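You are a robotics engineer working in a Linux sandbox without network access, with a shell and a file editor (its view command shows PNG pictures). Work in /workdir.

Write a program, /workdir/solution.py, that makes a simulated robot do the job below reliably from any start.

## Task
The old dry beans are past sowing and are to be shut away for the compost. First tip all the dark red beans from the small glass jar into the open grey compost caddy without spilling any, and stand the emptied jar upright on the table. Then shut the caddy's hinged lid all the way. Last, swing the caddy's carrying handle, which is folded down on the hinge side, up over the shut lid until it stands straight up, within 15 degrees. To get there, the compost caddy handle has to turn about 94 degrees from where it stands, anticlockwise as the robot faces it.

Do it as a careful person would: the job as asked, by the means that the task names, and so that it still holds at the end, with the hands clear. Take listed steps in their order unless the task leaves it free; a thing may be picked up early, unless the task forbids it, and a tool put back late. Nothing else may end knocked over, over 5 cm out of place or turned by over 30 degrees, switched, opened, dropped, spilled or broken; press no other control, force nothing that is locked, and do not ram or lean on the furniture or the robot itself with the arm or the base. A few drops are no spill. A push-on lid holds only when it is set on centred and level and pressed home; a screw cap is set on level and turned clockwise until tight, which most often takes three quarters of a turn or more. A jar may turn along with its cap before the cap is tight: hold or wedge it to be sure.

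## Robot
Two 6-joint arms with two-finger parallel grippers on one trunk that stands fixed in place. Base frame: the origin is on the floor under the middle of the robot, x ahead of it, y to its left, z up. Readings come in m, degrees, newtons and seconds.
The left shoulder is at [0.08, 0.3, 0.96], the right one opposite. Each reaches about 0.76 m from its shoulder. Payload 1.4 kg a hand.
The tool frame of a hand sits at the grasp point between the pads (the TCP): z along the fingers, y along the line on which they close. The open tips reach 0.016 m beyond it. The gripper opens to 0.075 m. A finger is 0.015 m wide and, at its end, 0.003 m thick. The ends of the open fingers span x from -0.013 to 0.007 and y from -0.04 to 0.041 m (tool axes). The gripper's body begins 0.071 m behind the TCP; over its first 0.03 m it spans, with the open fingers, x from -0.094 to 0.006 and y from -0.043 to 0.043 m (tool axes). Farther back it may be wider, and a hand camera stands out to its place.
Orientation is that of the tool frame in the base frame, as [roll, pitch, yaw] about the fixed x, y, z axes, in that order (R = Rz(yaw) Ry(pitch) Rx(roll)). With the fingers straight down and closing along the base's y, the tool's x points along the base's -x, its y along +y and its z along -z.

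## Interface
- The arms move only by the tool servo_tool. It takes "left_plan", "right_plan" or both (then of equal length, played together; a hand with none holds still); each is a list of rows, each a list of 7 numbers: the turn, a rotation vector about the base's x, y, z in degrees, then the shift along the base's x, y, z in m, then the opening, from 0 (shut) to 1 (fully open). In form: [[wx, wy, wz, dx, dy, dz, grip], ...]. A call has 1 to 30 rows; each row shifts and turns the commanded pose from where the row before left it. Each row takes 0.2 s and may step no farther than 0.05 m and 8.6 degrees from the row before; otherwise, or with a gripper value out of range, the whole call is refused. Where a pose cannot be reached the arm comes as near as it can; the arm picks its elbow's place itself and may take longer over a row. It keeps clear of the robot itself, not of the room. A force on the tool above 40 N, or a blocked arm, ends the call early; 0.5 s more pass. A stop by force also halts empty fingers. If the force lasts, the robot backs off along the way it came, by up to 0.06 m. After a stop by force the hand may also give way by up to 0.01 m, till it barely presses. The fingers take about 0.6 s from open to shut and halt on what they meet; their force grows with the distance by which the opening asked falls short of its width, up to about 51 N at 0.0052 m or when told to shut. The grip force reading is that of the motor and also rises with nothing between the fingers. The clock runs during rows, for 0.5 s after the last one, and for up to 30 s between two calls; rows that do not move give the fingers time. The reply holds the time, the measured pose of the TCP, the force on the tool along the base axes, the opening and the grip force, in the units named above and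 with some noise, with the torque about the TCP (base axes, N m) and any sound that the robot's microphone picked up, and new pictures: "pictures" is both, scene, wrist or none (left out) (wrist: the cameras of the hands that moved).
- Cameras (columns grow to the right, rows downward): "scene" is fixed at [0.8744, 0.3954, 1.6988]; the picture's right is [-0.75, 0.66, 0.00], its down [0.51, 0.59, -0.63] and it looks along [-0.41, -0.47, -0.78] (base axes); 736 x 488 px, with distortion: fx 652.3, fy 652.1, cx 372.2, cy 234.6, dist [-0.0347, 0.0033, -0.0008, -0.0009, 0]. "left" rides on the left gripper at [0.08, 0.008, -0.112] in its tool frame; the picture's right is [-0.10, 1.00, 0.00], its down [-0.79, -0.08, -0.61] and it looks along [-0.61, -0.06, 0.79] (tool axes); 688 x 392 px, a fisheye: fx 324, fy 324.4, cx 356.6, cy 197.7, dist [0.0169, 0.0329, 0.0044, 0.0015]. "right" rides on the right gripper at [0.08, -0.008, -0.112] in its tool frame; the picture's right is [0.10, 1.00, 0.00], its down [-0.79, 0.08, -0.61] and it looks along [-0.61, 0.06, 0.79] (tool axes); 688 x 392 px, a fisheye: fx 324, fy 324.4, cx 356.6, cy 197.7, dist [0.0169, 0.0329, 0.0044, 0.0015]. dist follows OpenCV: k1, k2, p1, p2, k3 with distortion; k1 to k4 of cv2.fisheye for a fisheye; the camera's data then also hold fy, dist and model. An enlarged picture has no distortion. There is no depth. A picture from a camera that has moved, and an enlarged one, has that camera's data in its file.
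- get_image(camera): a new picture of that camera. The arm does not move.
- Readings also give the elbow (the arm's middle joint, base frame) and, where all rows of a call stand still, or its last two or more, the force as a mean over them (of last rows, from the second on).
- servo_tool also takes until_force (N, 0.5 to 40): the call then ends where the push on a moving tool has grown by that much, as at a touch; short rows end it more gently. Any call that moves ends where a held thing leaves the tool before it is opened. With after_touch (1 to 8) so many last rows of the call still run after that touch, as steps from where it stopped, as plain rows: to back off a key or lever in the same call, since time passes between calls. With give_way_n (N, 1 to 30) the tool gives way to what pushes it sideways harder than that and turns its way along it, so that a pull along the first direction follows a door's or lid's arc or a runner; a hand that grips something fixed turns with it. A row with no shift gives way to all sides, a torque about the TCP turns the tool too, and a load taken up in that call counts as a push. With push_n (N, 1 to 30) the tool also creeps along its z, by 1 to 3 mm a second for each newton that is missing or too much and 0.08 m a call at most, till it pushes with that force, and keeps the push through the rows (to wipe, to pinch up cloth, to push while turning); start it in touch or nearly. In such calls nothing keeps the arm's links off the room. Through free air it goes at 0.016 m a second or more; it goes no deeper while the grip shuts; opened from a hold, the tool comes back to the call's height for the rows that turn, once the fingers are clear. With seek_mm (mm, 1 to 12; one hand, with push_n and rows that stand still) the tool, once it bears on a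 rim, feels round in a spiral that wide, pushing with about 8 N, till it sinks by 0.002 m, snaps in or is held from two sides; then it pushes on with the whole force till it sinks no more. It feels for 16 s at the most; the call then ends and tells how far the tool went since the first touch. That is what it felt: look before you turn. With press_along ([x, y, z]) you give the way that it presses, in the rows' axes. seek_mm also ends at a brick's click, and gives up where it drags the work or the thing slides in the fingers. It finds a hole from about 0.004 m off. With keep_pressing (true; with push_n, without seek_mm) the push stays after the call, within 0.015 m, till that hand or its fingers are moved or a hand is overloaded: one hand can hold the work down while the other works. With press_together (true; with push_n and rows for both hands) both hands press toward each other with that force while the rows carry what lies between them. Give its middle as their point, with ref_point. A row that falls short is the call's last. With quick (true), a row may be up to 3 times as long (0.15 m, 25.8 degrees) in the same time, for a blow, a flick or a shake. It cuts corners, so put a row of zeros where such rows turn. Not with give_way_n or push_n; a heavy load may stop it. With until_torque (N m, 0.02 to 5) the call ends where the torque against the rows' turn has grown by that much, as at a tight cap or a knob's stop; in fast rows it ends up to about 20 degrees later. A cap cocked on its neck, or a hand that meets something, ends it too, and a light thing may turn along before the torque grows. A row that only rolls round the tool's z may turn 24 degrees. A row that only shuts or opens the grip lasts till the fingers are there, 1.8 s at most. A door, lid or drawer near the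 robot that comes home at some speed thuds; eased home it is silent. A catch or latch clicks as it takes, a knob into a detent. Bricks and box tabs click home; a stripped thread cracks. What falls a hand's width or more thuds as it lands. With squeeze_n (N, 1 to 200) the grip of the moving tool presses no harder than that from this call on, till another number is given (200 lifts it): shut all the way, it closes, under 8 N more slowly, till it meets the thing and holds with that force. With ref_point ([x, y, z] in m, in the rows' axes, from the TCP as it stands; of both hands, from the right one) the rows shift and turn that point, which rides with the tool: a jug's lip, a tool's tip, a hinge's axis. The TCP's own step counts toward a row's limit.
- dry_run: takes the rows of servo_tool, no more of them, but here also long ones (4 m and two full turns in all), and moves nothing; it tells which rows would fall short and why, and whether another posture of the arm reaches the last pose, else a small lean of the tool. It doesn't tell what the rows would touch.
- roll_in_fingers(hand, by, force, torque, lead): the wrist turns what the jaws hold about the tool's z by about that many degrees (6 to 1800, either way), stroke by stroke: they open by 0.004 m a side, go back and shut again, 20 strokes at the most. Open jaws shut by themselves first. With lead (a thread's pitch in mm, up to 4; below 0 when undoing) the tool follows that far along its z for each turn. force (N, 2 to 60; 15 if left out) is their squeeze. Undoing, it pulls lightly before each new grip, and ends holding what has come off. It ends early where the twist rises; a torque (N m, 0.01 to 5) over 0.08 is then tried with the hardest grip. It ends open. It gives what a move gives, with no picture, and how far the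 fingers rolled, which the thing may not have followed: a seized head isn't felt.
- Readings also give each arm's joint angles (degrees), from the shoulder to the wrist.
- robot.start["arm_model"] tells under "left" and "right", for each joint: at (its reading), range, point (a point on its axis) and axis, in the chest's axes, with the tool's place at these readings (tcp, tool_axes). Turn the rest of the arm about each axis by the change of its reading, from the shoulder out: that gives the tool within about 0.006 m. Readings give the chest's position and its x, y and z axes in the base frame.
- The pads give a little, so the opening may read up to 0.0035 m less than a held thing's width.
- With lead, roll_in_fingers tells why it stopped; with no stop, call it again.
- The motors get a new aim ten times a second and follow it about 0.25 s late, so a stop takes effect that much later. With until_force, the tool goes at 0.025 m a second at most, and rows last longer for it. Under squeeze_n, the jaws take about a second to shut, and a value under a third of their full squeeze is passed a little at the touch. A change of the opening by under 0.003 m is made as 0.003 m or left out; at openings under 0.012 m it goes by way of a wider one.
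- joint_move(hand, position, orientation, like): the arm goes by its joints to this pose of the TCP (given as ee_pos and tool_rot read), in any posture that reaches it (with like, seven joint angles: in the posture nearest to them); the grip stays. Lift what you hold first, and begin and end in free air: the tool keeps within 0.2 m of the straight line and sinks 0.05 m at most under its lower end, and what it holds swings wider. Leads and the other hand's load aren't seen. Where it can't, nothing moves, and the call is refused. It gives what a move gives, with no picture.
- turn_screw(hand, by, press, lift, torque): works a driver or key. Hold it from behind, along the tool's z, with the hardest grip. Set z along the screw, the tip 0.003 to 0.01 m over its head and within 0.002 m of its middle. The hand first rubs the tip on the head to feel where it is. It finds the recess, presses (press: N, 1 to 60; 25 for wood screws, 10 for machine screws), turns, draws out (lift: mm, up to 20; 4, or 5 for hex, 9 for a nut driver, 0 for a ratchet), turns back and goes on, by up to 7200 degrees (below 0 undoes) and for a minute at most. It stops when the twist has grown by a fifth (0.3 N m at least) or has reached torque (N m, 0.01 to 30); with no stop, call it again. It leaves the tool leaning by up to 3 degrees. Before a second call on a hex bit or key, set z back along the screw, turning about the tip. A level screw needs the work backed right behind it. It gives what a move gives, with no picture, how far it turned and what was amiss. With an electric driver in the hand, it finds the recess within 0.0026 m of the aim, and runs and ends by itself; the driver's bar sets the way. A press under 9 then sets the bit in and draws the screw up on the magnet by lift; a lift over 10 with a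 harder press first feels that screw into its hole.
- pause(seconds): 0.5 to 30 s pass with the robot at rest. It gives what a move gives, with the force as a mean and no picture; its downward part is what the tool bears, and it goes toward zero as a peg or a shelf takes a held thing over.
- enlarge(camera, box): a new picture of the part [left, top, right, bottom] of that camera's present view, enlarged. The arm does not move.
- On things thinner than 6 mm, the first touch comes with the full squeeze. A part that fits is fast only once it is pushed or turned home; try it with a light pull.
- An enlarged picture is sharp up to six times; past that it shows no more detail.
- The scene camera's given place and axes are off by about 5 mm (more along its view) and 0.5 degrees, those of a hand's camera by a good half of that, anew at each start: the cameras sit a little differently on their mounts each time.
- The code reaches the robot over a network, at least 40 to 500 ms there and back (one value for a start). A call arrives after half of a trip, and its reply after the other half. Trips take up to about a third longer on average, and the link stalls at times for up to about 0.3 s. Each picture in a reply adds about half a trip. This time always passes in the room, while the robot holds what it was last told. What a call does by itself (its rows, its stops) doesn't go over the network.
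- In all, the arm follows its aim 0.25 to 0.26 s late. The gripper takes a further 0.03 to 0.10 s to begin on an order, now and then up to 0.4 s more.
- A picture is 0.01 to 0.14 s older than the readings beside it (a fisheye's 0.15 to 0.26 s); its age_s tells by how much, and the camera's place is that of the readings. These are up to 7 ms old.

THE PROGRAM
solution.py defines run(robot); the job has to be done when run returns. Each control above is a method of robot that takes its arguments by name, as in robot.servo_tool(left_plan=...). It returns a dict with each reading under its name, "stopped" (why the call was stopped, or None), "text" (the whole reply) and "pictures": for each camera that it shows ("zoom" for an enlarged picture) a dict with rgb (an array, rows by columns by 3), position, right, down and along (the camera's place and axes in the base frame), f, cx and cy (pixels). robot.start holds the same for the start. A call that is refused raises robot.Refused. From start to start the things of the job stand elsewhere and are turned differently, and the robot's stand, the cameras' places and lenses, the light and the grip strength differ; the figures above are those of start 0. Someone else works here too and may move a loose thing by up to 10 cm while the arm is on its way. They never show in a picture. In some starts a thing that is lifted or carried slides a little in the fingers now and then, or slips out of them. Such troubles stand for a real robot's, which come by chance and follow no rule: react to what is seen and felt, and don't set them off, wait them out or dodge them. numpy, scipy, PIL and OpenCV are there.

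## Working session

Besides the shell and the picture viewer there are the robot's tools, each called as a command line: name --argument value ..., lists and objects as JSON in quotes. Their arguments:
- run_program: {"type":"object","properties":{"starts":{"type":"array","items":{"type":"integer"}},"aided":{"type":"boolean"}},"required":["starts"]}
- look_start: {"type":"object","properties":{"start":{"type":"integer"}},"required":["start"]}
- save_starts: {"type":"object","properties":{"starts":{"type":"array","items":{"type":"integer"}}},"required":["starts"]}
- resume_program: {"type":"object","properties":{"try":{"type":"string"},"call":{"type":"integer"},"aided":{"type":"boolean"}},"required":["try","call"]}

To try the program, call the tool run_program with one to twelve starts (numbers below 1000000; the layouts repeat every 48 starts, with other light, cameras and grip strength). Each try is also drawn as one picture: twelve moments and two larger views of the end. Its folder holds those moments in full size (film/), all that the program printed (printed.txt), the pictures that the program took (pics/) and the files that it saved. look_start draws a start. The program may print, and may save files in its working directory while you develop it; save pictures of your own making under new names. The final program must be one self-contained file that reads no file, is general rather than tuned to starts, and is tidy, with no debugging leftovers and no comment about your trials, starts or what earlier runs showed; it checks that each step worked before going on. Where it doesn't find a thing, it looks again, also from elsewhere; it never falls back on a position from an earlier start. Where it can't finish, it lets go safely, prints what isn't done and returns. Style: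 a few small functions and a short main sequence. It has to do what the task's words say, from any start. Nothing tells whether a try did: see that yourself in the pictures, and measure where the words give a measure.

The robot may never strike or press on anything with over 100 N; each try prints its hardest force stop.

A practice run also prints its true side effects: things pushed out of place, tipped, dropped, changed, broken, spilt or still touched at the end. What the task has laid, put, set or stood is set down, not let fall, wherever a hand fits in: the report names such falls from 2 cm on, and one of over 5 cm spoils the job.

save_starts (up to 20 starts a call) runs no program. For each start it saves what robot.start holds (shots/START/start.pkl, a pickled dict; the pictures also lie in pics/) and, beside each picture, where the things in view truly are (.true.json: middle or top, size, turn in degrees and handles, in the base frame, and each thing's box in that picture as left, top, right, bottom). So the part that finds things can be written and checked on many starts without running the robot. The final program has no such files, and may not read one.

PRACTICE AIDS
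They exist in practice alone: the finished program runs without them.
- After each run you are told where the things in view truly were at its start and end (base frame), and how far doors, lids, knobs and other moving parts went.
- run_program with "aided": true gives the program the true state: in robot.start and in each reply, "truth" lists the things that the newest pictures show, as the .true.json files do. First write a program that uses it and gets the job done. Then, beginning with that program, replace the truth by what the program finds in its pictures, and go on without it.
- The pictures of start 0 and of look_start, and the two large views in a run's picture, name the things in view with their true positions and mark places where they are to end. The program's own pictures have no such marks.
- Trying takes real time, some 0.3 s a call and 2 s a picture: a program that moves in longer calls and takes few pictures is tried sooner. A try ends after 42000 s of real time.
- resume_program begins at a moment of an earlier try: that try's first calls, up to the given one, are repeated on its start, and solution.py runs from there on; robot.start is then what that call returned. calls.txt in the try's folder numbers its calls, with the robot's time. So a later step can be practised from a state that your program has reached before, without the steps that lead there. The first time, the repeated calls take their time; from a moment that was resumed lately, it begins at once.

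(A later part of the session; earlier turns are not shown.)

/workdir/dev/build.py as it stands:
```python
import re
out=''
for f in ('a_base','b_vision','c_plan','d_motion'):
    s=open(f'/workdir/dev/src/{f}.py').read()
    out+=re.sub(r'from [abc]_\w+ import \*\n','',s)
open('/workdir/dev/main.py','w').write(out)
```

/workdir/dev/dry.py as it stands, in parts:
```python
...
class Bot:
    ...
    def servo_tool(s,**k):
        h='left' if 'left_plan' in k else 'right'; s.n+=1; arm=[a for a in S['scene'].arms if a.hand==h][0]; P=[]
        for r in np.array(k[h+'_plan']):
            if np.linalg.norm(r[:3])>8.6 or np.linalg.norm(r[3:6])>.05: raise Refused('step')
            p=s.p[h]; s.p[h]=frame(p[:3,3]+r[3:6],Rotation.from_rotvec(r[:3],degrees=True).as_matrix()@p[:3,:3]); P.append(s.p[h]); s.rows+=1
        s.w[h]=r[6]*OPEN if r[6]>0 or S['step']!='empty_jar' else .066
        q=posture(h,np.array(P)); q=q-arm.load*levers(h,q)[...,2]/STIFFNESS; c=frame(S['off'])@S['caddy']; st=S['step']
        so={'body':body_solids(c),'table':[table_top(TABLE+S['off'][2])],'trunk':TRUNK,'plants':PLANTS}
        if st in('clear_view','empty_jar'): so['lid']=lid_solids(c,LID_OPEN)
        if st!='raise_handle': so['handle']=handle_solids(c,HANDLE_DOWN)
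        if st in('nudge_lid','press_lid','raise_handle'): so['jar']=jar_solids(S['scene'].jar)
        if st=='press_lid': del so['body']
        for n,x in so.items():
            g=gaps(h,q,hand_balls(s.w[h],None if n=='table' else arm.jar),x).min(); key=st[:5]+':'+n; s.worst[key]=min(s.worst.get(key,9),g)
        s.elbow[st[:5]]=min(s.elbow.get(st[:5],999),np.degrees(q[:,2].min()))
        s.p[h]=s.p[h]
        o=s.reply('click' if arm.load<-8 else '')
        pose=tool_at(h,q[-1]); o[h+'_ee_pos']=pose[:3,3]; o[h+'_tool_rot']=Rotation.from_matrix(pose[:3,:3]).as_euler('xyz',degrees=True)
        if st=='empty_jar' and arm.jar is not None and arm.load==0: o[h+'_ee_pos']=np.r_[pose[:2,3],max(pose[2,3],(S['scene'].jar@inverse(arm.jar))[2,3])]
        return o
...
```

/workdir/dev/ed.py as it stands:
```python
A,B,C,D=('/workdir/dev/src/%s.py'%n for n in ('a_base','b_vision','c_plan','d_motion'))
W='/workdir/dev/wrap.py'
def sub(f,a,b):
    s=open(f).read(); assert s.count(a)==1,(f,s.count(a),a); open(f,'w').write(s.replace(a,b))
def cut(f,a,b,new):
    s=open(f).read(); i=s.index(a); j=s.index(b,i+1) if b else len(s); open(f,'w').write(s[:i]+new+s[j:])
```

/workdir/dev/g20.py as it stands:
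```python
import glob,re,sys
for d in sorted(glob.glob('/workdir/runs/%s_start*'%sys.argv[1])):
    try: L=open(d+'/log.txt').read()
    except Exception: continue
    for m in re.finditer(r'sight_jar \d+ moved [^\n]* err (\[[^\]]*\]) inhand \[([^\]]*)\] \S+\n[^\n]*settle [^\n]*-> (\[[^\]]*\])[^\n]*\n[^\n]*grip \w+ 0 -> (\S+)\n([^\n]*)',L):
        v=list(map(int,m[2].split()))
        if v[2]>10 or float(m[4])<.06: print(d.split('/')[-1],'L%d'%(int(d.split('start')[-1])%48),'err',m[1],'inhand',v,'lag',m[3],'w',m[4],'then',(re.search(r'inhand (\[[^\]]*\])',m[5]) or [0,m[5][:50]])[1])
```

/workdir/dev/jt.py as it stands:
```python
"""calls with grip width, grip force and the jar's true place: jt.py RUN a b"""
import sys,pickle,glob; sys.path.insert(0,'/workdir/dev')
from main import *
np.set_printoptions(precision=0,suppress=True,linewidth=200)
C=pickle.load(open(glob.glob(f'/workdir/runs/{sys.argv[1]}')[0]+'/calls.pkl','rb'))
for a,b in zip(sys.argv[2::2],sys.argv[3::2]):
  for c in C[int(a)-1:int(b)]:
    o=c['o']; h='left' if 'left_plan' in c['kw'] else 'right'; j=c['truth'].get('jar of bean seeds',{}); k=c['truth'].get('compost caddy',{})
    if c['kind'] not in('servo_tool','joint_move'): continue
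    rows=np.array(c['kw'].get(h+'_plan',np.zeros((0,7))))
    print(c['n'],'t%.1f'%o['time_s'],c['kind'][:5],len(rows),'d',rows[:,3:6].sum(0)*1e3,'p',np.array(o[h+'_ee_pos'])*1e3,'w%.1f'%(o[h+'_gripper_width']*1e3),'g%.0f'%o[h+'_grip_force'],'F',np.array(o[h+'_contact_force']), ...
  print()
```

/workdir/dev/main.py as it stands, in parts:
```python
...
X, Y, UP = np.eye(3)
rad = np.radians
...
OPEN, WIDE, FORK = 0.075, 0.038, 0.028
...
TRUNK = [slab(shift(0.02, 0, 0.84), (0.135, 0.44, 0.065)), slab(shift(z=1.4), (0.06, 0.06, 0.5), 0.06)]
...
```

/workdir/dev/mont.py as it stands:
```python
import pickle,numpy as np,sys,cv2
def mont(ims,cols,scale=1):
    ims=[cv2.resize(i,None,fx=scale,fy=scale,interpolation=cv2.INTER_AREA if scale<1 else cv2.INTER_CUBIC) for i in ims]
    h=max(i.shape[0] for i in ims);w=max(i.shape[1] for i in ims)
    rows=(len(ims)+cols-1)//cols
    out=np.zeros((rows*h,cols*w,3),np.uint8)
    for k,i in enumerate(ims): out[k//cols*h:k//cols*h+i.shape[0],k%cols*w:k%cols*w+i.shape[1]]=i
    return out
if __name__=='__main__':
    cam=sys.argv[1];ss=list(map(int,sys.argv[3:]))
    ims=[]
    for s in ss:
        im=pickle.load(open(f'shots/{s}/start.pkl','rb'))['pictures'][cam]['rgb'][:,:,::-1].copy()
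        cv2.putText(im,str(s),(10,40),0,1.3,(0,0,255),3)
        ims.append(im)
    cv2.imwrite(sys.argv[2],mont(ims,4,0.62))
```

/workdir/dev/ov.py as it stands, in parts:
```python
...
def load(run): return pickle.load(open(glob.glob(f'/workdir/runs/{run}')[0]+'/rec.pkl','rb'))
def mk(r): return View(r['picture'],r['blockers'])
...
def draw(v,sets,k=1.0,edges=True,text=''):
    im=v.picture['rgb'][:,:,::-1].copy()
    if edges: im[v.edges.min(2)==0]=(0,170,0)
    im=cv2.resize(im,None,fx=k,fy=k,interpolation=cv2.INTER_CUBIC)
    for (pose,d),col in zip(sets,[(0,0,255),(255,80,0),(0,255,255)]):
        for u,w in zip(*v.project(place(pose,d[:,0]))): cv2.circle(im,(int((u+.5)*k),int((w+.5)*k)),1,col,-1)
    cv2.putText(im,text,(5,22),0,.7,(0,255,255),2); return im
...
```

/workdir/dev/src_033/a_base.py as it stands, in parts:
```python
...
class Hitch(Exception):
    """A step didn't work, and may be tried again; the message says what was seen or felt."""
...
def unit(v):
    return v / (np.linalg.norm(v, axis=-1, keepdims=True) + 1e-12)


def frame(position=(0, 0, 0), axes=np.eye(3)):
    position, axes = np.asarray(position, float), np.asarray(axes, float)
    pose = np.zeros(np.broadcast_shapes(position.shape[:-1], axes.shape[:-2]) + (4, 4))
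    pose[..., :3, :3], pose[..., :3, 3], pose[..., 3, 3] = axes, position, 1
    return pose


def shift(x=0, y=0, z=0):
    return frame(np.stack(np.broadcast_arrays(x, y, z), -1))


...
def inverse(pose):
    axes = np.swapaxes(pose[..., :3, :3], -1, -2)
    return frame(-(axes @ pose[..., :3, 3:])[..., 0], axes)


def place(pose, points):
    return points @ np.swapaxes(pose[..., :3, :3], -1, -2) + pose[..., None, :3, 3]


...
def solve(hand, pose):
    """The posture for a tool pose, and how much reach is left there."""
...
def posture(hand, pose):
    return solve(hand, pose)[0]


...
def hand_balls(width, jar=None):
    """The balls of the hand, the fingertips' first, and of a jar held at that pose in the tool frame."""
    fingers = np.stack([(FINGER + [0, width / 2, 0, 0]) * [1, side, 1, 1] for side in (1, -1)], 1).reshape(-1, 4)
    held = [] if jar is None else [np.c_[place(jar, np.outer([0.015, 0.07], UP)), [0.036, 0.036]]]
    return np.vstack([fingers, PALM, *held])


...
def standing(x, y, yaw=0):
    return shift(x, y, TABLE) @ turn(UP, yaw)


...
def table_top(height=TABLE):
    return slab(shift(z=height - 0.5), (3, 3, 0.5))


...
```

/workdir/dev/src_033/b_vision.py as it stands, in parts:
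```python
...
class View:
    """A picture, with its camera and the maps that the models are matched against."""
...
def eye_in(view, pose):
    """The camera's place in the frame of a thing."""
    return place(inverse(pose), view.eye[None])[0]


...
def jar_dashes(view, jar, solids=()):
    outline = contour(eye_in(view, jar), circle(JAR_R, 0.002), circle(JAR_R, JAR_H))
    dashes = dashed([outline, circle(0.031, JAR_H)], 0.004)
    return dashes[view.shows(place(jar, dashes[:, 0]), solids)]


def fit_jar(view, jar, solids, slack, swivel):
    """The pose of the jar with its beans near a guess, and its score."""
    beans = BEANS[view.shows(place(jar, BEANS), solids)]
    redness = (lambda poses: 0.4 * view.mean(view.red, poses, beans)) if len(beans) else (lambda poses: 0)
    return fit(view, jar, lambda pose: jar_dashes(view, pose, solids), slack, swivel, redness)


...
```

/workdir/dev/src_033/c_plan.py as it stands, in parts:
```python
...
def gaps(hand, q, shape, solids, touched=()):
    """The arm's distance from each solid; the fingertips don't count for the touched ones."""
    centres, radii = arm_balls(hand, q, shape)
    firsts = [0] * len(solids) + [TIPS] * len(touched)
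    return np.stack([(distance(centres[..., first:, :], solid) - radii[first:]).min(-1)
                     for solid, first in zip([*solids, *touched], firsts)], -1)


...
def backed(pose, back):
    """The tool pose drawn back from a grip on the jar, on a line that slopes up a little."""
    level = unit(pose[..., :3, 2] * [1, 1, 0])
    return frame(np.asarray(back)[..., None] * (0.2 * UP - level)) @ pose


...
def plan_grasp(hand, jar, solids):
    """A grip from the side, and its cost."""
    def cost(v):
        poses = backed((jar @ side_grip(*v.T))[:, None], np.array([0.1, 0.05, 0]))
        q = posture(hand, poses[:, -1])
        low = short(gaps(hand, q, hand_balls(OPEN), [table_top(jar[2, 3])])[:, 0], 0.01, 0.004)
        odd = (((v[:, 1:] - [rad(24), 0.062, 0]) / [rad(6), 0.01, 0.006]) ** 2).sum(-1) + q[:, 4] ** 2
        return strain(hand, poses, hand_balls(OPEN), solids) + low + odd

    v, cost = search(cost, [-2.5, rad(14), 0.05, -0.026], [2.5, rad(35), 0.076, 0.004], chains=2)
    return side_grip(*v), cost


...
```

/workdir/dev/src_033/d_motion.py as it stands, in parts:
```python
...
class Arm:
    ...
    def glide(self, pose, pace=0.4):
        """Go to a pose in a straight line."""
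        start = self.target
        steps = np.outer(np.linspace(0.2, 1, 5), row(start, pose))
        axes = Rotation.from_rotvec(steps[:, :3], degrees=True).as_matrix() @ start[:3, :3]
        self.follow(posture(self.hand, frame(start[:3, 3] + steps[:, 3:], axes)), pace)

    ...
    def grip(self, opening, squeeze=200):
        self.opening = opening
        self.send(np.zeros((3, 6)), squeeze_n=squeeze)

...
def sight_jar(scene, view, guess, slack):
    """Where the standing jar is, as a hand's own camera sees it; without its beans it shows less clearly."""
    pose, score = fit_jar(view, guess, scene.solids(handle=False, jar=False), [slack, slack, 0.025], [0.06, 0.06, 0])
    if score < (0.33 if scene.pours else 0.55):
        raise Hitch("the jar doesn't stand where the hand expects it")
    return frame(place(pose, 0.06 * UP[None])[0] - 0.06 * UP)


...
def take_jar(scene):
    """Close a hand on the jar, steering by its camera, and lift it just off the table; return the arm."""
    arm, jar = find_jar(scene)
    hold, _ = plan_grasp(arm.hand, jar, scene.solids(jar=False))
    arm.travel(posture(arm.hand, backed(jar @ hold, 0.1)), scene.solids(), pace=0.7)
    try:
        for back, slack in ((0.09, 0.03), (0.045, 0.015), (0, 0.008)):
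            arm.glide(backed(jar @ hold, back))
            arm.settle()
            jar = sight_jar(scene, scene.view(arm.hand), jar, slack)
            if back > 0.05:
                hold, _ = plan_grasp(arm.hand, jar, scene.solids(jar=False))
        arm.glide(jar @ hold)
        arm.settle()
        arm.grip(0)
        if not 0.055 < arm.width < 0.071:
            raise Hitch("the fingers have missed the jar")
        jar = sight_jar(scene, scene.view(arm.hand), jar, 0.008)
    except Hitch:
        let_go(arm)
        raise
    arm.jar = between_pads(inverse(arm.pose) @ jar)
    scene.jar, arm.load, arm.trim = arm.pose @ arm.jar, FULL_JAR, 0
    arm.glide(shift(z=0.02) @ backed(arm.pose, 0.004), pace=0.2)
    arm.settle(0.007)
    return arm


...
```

```bash
cd /workdir/dev; python g20.py 035; sed -n 8,34p ../runs/035_start1042/log.txt | cut -c1-130; python jt.py 035_start1042 17 28 | cut -c1-130; python - <<'EOF'
from ov import *
for run in('035_start1042','035_start1030'):
  C=pickle.load(open(f'/workdir/runs/{run}/calls.pkl','rb'))
  c=[c for c in C if 'squeeze_n' in c['kw'] and c['kw']['right_plan'][0][6]==0][0]; o=c['o']; P=frame(o['right_ee_pos'],Rotation.from_euler('xyz',o['right_tool_rot'],degrees=True).as_matrix())
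  print(o['right_joint angles'],np.degrees(posture('right',P)),'pitch',np.degrees(-np.arcsin(P[2,2])),P[:3,3]*1e3)
  for r in load(run):
    if r['camera']=='right' and r['fits'] and r['n']<=c['n']+1: f=r['fits'][-1][1]; print(r['n'],'seen jar axis',f[:3,2]*57.3,'base',f[:3,3]*1e3)
EOF
```

```text
035_start1030 L22 err [18  2 25] inhand [9, -2, 34] lag [1 1 0] w 0.0661 then [ 4 -3 35]
035_start1042 L34 err [13  5 22] inhand [7, -6, 31] lag [-1  2 -1] w 0.0673 then [ 8 -2 28]
 17.5 plan_grasp right 12.7
 19.9 grip right 0.075 -> 0.0751
 19.9 route right gap 56 table 149 0.4s
 26.1 update 8 ['caddy', 'jar'] missing [] caddy [3 3 0 0] jar [3 3 0] scores [0.61, 0.94]
 26.1 sight_jar 9 moved [ 4  1 20] err [ 7  4 20] inhand [-85  20 202] 0.85
 26.1 plan_grasp right 18.9
 26.1 route right gap 22 table 48 0.4s
 35.0    settle [ 0 -2  8] -> [0 0 1] 1 [ 0.1  0.7 -0.3 -0.  -0.  -0. ]
 35.0 sight_jar 13 moved [-7 -1  3] err [ 0  3 24] inhand [  1   1 106] 0.90
 35.0 plan_grasp right 12.3
 37.4    settle [ 0 -1  2] -> [ 0 -1  2] 0 [ 0.1  0.7 -0.3 -0.  -0.  -0. ]
 37.4 sight_jar 15 moved [11  6  0] err [10 10 23] inhand [ 6  4 76] 0.97
 41.6    settle [1 0 4] -> [ 0  0 -2] 2 [ 0.1  0.6 -0.3  0.   0.  -0. ]
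 41.6 sight_jar 19 moved [ 3 -4 -2] err [13  5 22] inhand [ 7 -6 31] 0.99
 43.0    settle [-1  2 -1] -> [-1  2 -1] 0 [ 0.1  0.6 -0.3  0.   0.  -0. ]
 44.4 grip right 0 -> 0.0673
 44.4 sight_jar 22 moved [-2  1  0] err [12  3 22] inhand [ 8 -2 28] 1.04
 48.8    settle [ -2   0 -15] -> [-1  1 -5] 1 [-0.  -0.9 -0.2  0.1  0.   0. ]
 48.8 plan_rest [-58  -3] 4
 48.8 == set_down call 24
 53.6    settle [3 1 2] -> [0 0 0] 3 [-0.1 -1.3 -0.   0.1  0.1  0. ]
 60.8 == let_go call 31
 62.0 grip right 0.075 -> 0.0751
 66.6 update 35 ['caddy', 'jar'] missing [] caddy [ 3  3  0 -1] jar [ 2 -2  0] scores [0.59, 0.92]
 66.6 plan_grasp left 1170.7
 66.6 plan_grasp right 0.3
 69.2 grip right 0.075 -> 0.0751
17 t40.6 servo 2 d [-1.  0. -3.] p [ 789. -149.  834.] w75.1 g0 F [10.  2. -1.] jar [ 804. -152.  783.] 0 cad [483.  -3. 834.]  
18 t41.6 servo 2 d [1. 0. 5.] p [ 790. -149.  838.] w75.1 g0 F [ 4.  0. -0.] jar [ 804. -152.  783.] 0 cad [483.  -3. 834.]  
20 t43.0 servo 2 d [ 1. -5. -2.] p [ 790. -151.  836.] w75.1 g0 F [-9. -1.  2.] jar [ 804. -152.  783.] 0 cad [483.  -3. 834.]  
21 t44.4 servo 3 d [0. 0. 0.] p [ 791. -151.  837.] w67.3 g51 F [ 8.  1. -0.] jar [ 803. -149.  783.] 0 cad [483.  -3. 834.]  
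23 t47.8 servo 12 d [ 6.  1. 56.] p [ 785. -152.  843.] w67.3 g51 F [-4. -0. -3.] jar [ 797. -150.  785.] 2 cad [483.  -3. 834.]  
24 t48.8 servo 2 d [ 1. -0. 12.] p [ 786. -152.  853.] w67.3 g51 F [-8. -2. -3.] jar [ 800. -150.  795.] 1 cad [483.  -3. 834.]  
25 t50.7 servo 6 d [-52.  -4.  -5.] p [ 737. -155.  860.] w67.3 g51 F [11.  3. -4.] jar [ 754. -150.  804.] 1 cad [483.  -3. 834.]
26 t51.7 servo 2 d [-2. -1. -2.] p [ 732. -156.  854.] w67.3 g51 F [ 5.  1. -5.] jar [ 748. -151.  797.] 2 cad [483.  -3. 834.]  
27 t52.7 servo 2 d [ 1. -0.  3.] p [ 733. -157.  854.] w67.3 g51 F [ 6.  1. -5.] jar [ 749. -152.  798.] 2 cad [483.  -3. 834.]  
28 t53.6 servo 2 d [1. 1. 3.] p [ 734. -156.  857.] w67.3 g51 F [11.  2. -6.] jar [ 751. -152.  800.] 1 cad [483.  -3. 834.]  
Traceback (most recent call last):
  File "<stdin>", line 4, in <module>
KeyError: 'right_plan'
```

```bash
cd /workdir/dev; ls ../runs/034_start1042/film; sed -n 40,92p ../runs/034_start1042/calls.txt | tr '\n' ';'; cat ../runs/034_start1042/pics/101_right.json; python - <<'EOF'
from ov import *
import json
for n in (24,49,75,101):
    p='/workdir/runs/034_start1042/pics/%03d_right'%n; j=json.load(open(p+'.json')); j['rgb']=cv2.imread(p+'.png')[:,:,::-1].copy(); j.setdefault('f',j.get('fx'))
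    v=View(j,[]); g=standing(.815,-.148)@shift(z=.015)
    f,s=fit_jar(v,g,[],[.02,.02,.025],[.08,.08,0]); f,s=fit_jar(v,f,[],[.008,.008,.01],[.06,.06,0])
    ct=np.array([[0.10,1.00,0.00],[-0.79,0.08,-0.61],[-0.61,0.06,0.79]]); R=v.axes.T@ct; u,_,w=np.linalg.svd(R); R=u@w; T=frame(v.eye-R@[.08,-.008,-.112],R)
    print(n,'%.2f'%s,'jar',f[:3,3]*1e3,'axis',f[:3,2]*57.3,'tcp',T[:3,3]*1e3,'pitch %.1f'%np.degrees(-np.arcsin(T[2,2])),'inhand',place(inverse(T)@f,.06*UP[None])[0]*1e3,'tcp in jar',(inverse(f)@T)[:3,3]*1e3,'eye h %.0f'%(eye_in(v,f)[2]*1e3))
EOF
```

```text
00_0s.png
01_18s.png
02_34s.png
03_51s.png
04_60s.png
05_78s.png
06_93s.png
07_105s.png
08_117s.png
09_131s.png
10_151s.png
11_161s.png
40 76.0 s servo_tool;41 77.0 s servo_tool;42 77.9 s servo_tool;43 79.5 s servo_tool;44 81.1 s servo_tool;45 83.7 s servo_tool;46 85.7 s servo_tool;47 85.8 s get_image;48 88.2 s servo_tool;49 92.5 s servo_tool;50 92.6 s get_image;51 93.5 s get_image;52 99.2 s servo_tool;53 100.2 s servo_tool;54 101.2 s servo_tool;55 101.3 s get_image;56 103.6 s servo_tool;57 104.6 s servo_tool;58 104.7 s get_image;59 106.9 s servo_tool;60 107.0 s get_image;61 108.5 s servo_tool;62 109.5 s servo_tool;63 111.2 s servo_tool;64 112.8 s servo_tool;65 115.4 s servo_tool;66 117.4 s servo_tool;67 117.4 s get_image;68 120.0 s servo_tool;69 124.1 s servo_tool;70 124.2 s get_image;71 125.0 s get_image;72 131.5 s servo_tool;73 132.5 s servo_tool;74 133.5 s servo_tool;75 134.5 s servo_tool;76 134.5 s get_image;77 136.6 s servo_tool;78 137.6 s servo_tool;79 137.7 s get_image;80 139.7 s servo_tool;81 139.8 s get_image;82 141.3 s servo_tool;83 142.3 s servo_tool;84 143.3 s servo_tool;85 144.9 s servo_tool;86 146.4 s servo_tool;87 149.0 s servo_tool;88 151.0 s servo_tool;89 151.1 s get_image;90 152.5 s get_image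;91 160.4 s servo_tool;92 161.2 s joint_move;{"position": [0.67, -0.1995, 0.7914], "right": [-0.2972, 0.9507, -0.088], "down": [-0.3683, -0.0292, 0.9292], "along": [0.8809, 0.3086, 0.3589], "f": 324.0, "cx": 356.6, "cy": 197.7, "fy": 324.4, "dist": [0.0169, 0.0329, 0.0044, 0.0015], "model": "fisheye", "age_s": 0.179}24 0.83 jar [ 823.1 -152.2  786.4] axis [-1.8  0.4 57.3] tcp [ 790.7 -147.4  831.1] pitch 16.9 inhand [-22.8 -13.1  22.2] tcp in jar [-31.    4.4  45.8] eye h 5
49 0.91 jar [ 814.4 -149.4  780.5] axis [-2.1  0.  57.3] tcp [ 789.9 -147.2  837.2] pitch 16.8 inhand [-9.2 -8.3 19. ] tcp in jar [-22.4   2.2  57.6] eye h 18
75 0.94 jar [ 819.5 -147.3  783. ] axis [-4.3 -0.6 57.1] tcp [ 793.1 -152.8  838. ] pitch 16.1 inhand [-10.9  -1.7  20.1] tcp in jar [-22.2  -4.8  56.9] eye h 21
101 0.91 jar [ 822.9 -151.1  781.3] axis [-4.8 -0.2 57.1] tcp [ 793.1 -156.8  836.4] pitch 16.5 inhand [-11.7  -1.4  23. ] tcp in jar [-25.1  -5.5  57.4] eye h 23
```

```bash
cd /workdir/dev; python - <<'EOF'
from ov import *
import json
ims=[]
for n in (12,17,22,24,49):
    p='/workdir/runs/034_start1042/pics/%03d_right'%n; j=json.load(open(p+'.json')); j['rgb']=cv2.imread(p+'.png')[:,:,::-1].copy()
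    v=View(j,[]); g=standing(.815,-.148)@shift(z=.022)
    f,s=fit_jar(v,g,[],[.02,.02,.025],[.06,.06,0]); print(n,j['position'],j['along'],f[:3,3]*1e3,s)
    ims.append(draw(v,[(f,jar_dashes(v,f))],.95,edges=False,text='034 %d'%n))
for r in [r for r in load('035_start1042') if r['camera']=='right'][:4]:
    v=mk(r); f=r['fits'][-1][1]; print(r['n'],r['picture']['position'],r['picture']['along'],f[:3,3]*1e3,f[:3,2]*57.3); ims.append(draw(v,[(f,jar_dashes(v,f))],.95,edges=False,text='035 %d'%r['n']))
cv2.imwrite('v.png',mont(ims,3))
EOF
```

```text
12 [0.5006, -0.2504, 0.9605] [0.945, 0.214, -0.2473] [ 817.8 -148.   758.7] 0.8920693594643809
17 [0.5852, -0.2168, 0.8069] [0.8824, 0.2899, 0.3707] [ 811.8 -147.9  765. ] 0.8736652846696304
22 [0.6267, -0.2056, 0.8024] [0.8759, 0.3261, 0.3555] [ 814.  -141.3  760.2] 0.9037592339035748
24 [0.6684, -0.1934, 0.787] [0.8749, 0.332, 0.3524] [ 823.1 -152.2  786.4] 0.8423959505441441
49 [0.6668, -0.1909, 0.793] [0.8806, 0.316, 0.353] [ 813.6 -149.2  780.3] 0.8969864581244865
9 [ 0.5 -0.3  1. ] [ 0.9  0.2 -0.2] [ 812.  -147.6  760. ] [-1.   0.  57.3]
13 [ 0.6 -0.2  0.8] [0.9 0.3 0.4] [ 804.6 -148.8  763.5] [-1.   0.1 57.3]
15 [ 0.6 -0.2  0.8] [0.9 0.3 0.4] [ 814.4 -142.2  763.4] [-0.3 -0.2 57.3]
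19 [ 0.7 -0.2  0.8] [0.9 0.3 0.3] [ 816.8 -147.6  761.7] [ 0.5  0.7 57.3]
```

View /workdir/dev/v.png

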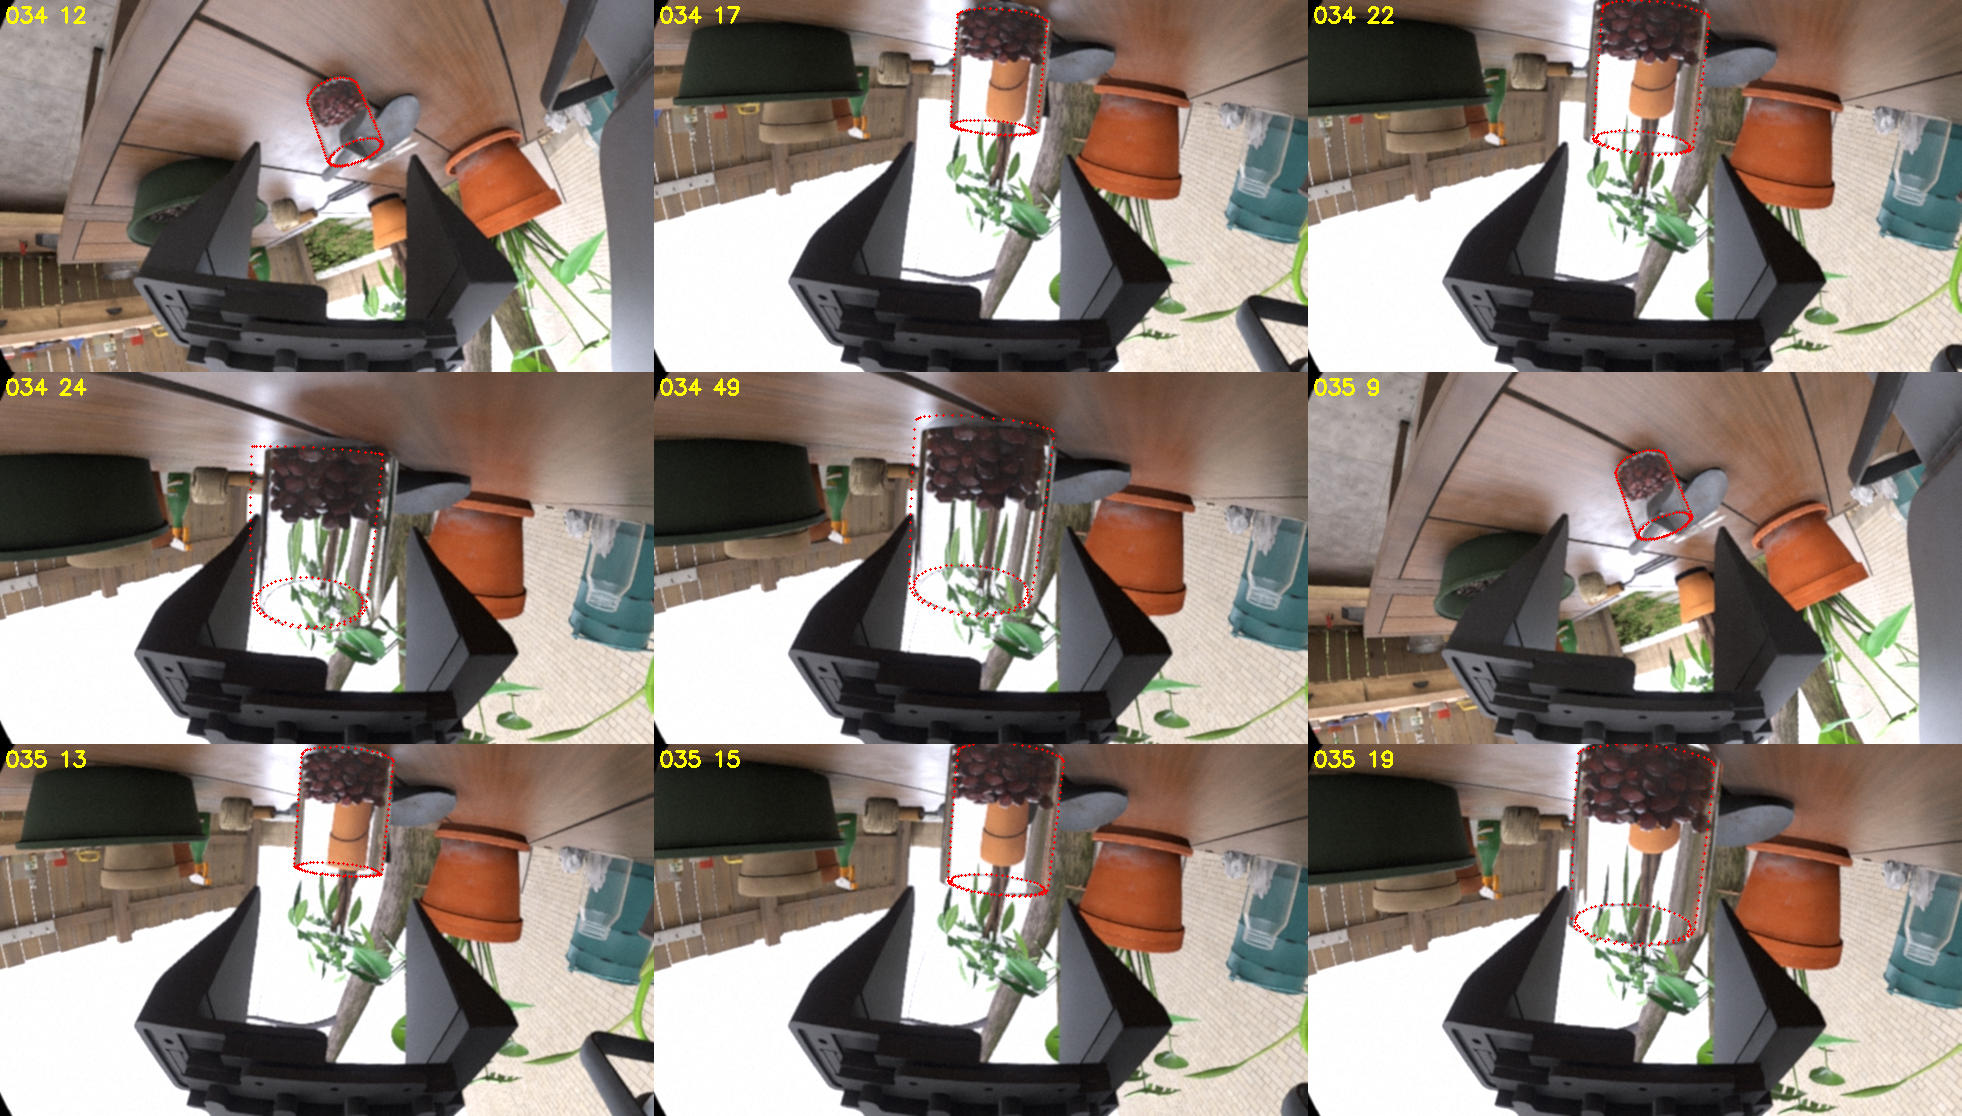

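```bash
cd /workdir/dev; cat > g21.py <<'EOF'
"""camera clearance in the last leg of each grasp, and how the sighting jumped"""
from ov import *
np.set_printoptions(precision=0)
rows=[]
for d in sorted(glob.glob('/workdir/runs/%s_start*'%sys.argv[1])):
    try: R=pickle.load(open(d+'/rec.pkl','rb'))
    except Exception: continue
    R=[r for r in R if r['camera']!='scene' and r['fits'] and r['held'] is None and r['step']=='empty_jar']
    for a,b in zip(R,R[1:]):
        fa,fb=a['fits'][-1][1],b['fits'][-1][1]; ia,ib=(place(inverse(r['pose'])@f,.06*UP[None])[0] for r,f in((a,fa),(b,fb)))
        if 0.03<ia[2]-ib[2]<.06 and ib[2]<.04:
            za,zb=(place(f,.06*UP[None])[0,2]-.06 for f in(fa,fb)); P=b['pose']; sh=hand_balls(OPEN); low=(place(P,sh[:,:3])[:,2]-sh[:,3]).min()
            fwd=unit(P[:3,2]*[1,1,0])
            rows.append(((low-za)*1e3,(zb-za)*1e3,np.degrees(fa[:3,2]@fwd),np.degrees(fb[:3,2]@fwd),np.degrees(-np.arcsin(P[2,2])),(P[2,3]-za)*1e3,ib[2]*1e3,d.split('/')[-1]))
rows.sort()
for r in rows[:int(sys.argv[2])]: print('clear %.0f jump %.0f lean %.1f>%.1f pitch %.0f h %.0f inhand %.0f %s'%r)
A=np.array([r[:-1] for r in rows]); print(len(A),'jumps',np.sort(A[:,1])[[0,1,2,3,-4,-3,-2,-1]],'median clear',np.median(A[:,0]))
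EOF
python g21.py '0[23]*' 26; python - <<'EOF'
from ov import *
for r in (.73,.745,.76,.77,.78):
    jar=standing(.06+r,-.3)@shift(z=.02); h,c=plan_grasp('right',jar,TRUNK); q,s=solve('right',jar@h)
    print(r,'cost %.1f pitch %.1f h %.0f depth %.0f clear %.0f slack %.1f'%(c,np.degrees(-np.arcsin(h[2,2])),h[2,3]*1e3,h[0,3]*1e3,gaps('right',q,hand_balls(OPEN),[table_top(jar[2,3])])[0]*1e3,s*1e3))
EOF
```

```text
clear 1 jump -0 lean -2.1>-0.6 pitch 15 h 74 inhand 30 029_start82
clear 2 jump -0 lean 1.0>1.6 pitch 14 h 76 inhand 30 032_start164
clear 6 jump 1 lean 1.7>-0.3 pitch 17 h 74 inhand 26 030_start116
clear 7 jump -1 lean -0.9>-1.3 pitch 16 h 77 inhand 37 030_start118
clear 7 jump -2 lean -0.3>0.7 pitch 17 h 74 inhand 31 035_start1042
clear 8 jump -1 lean -0.2>-0.4 pitch 16 h 77 inhand 34 035_start1030
clear 8 jump 6 lean 1.9>2.0 pitch 18 h 74 inhand 24 027_start50
clear 10 jump 2 lean -0.6>-0.6 pitch 20 h 70 inhand 9 027_start66
clear 10 jump 2 lean 1.4>2.7 pitch 18 h 76 inhand 19 028_start77
clear 10 jump -2 lean -0.0>1.3 pitch 18 h 74 inhand 17 029_start66
clear 10 jump 1 lean 0.7>1.5 pitch 17 h 78 inhand 16 027_start72
clear 11 jump 2 lean -0.8>0.5 pitch 21 h 67 inhand 9 029_start114
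clear 11 jump 1 lean 2.3>0.2 pitch 17 h 77 inhand 15 033_start107
clear 12 jump -1 lean -1.3>-1.5 pitch 21 h 68 inhand 14 028_start66
clear 13 jump 3 lean -1.0>0.9 pitch 19 h 75 inhand 18 027_start66
clear 13 jump 2 lean -0.2>1.0 pitch 22 h 67 inhand 10 032_start94
clear 14 jump 1 lean 3.2>1.5 pitch 24 h 65 inhand 5 033_start135
clear 14 jump 6 lean 1.7>1.4 pitch 23 h 66 inhand 5 033_start107
clear 14 jump -2 lean -0.1>-0.4 pitch 24 h 63 inhand 0 030_start118
clear 14 jump -3 lean -1.9>0.2 pitch 25 h 61 inhand 2 030_start93
clear 14 jump -0 lean 2.3>1.8 pitch 25 h 62 inhand 2 028_start81
clear 15 jump 0 lean 0.8>1.1 pitch 23 h 66 inhand 6 028_start76
clear 15 jump -1 lean 1.0>1.6 pitch 22 h 68 inhand 6 030_start94
clear 15 jump 0 lean 0.5>1.9 pitch 25 h 61 inhand -0 027_start65
clear 15 jump -1 lean 1.1>1.4 pitch 24 h 64 inhand -1 033_start109
clear 15 jump 6 lean 1.9>2.3 pitch 25 h 62 inhand -2 032_start169
98 jumps [-3. -3. -2. -2.  5.  6.  6.  6.] median clear 16.63190637011874
0.73 cost 1.0 pitch 23.1 h 66 depth -2 clear 14 slack 5.2
0.745 cost 4.1 pitch 19.9 h 72 depth -6 clear 12 slack 1.5
0.76 cost 12.0 pitch 17.2 h 76 depth -14 clear 9 slack 0.4
0.77 cost 21.7 pitch 16.4 h 76 depth -21 clear 7 slack -1.5
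0.78 cost 37.4 pitch 14.8 h 76 depth -26 clear 3 slack -3.8
```

```bash
cd /workdir/dev; cat > /tmp/e2.py <<'EOF'
from ed import *
sub(C,'[table_top(jar[2, 3])])[:, 0], 0.01, 0.004)','[table_top(jar[2, 3])])[:, 0], 0.011, 0.002)')
sub(C,'[-2.5, rad(14), 0.05, -0.026], [2.5, rad(35), 0.076, 0.004]','[-2.5, rad(14), 0.05, -0.028], [2.5, rad(35), 0.078, 0.004]')
sub(D,'''            arm.glide(backed(jar @ hold, back))
''','''            arm.glide(shift(z=0.006) @ backed(jar @ hold, back))  # The camera hangs close over the table.
''')
sub(D,'''        arm.grip(0)
        if not 0.055 < arm.width < 0.071:
            raise Hitch("the fingers have missed the jar")
''','''        arm.grip(0.056)
        if not 0.06 < arm.width < 0.071:
            raise Hitch("the fingers have missed the jar")
        arm.grip(0)
''')
sub(D,'[slack, slack, 0.025], [0.06','[slack, slack, min(slack, 0.025)], [0.06')
EOF
PYTHONPATH=. python /tmp/e2.py && python build.py; python - <<'EOF'
from ov import *
for r in (.6,.7,.73,.745,.76,.77,.78,.79):
    jar=standing(.06+r,-.3)@shift(z=.02); h,c=plan_grasp('right',jar,TRUNK); q,s=solve('right',jar@h)
    print(r,'cost %.1f pitch %.1f h %.0f depth %.0f clear %.0f slack %.1f'%(c,np.degrees(-np.arcsin(h[2,2])),h[2,3]*1e3,h[0,3]*1e3,gaps('right',q,hand_balls(OPEN),[table_top(jar[2,3])])[0]*1e3,s*1e3))
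EOF
sed -i 's/grip \\w+ 0 -> (\\S+)\\n(\[^\\n\]\*)/grip \\w+ 0.056 -> (\\S+)\\n(?:[^\\n]*grip[^\\n]*\\n)?([^\\n]*)/' g20.py; grep -c 0.056 g20.py; sed -i 's/s.w\[h\]=r\[6\]\*OPEN if r\[6\]>0 or/s.w[h]=r[6]*OPEN if r[6]>.8 or/' dry.py
```

```text
0.6 cost 0.0 pitch 24.8 h 63 depth -0 clear 16 slack 129.1
0.7 cost 0.0 pitch 24.8 h 63 depth -0 clear 16 slack 29.2
0.73 cost 0.9 pitch 23.1 h 66 depth -2 clear 14 slack 5.2
0.745 cost 4.1 pitch 20.0 h 72 depth -6 clear 13 slack 1.4
0.76 cost 12.1 pitch 17.3 h 78 depth -14 clear 12 slack -0.5
0.77 cost 22.1 pitch 17.0 h 78 depth -22 clear 11 slack -1.6
0.78 cost 38.4 pitch 16.2 h 78 depth -28 clear 9 slack -4.2
0.79 cost 91.5 pitch 14.7 h 78 depth -28 clear 5 slack -11.5
1
```

```bash
cd /workdir/dev; cat skip.txt; echo "nudge_lid press_lid raise_handle" > skip.txt; cat ../solution.py
```

```text
import sys; sys.path.insert(0,'/workdir/dev')
from wrap import run
```

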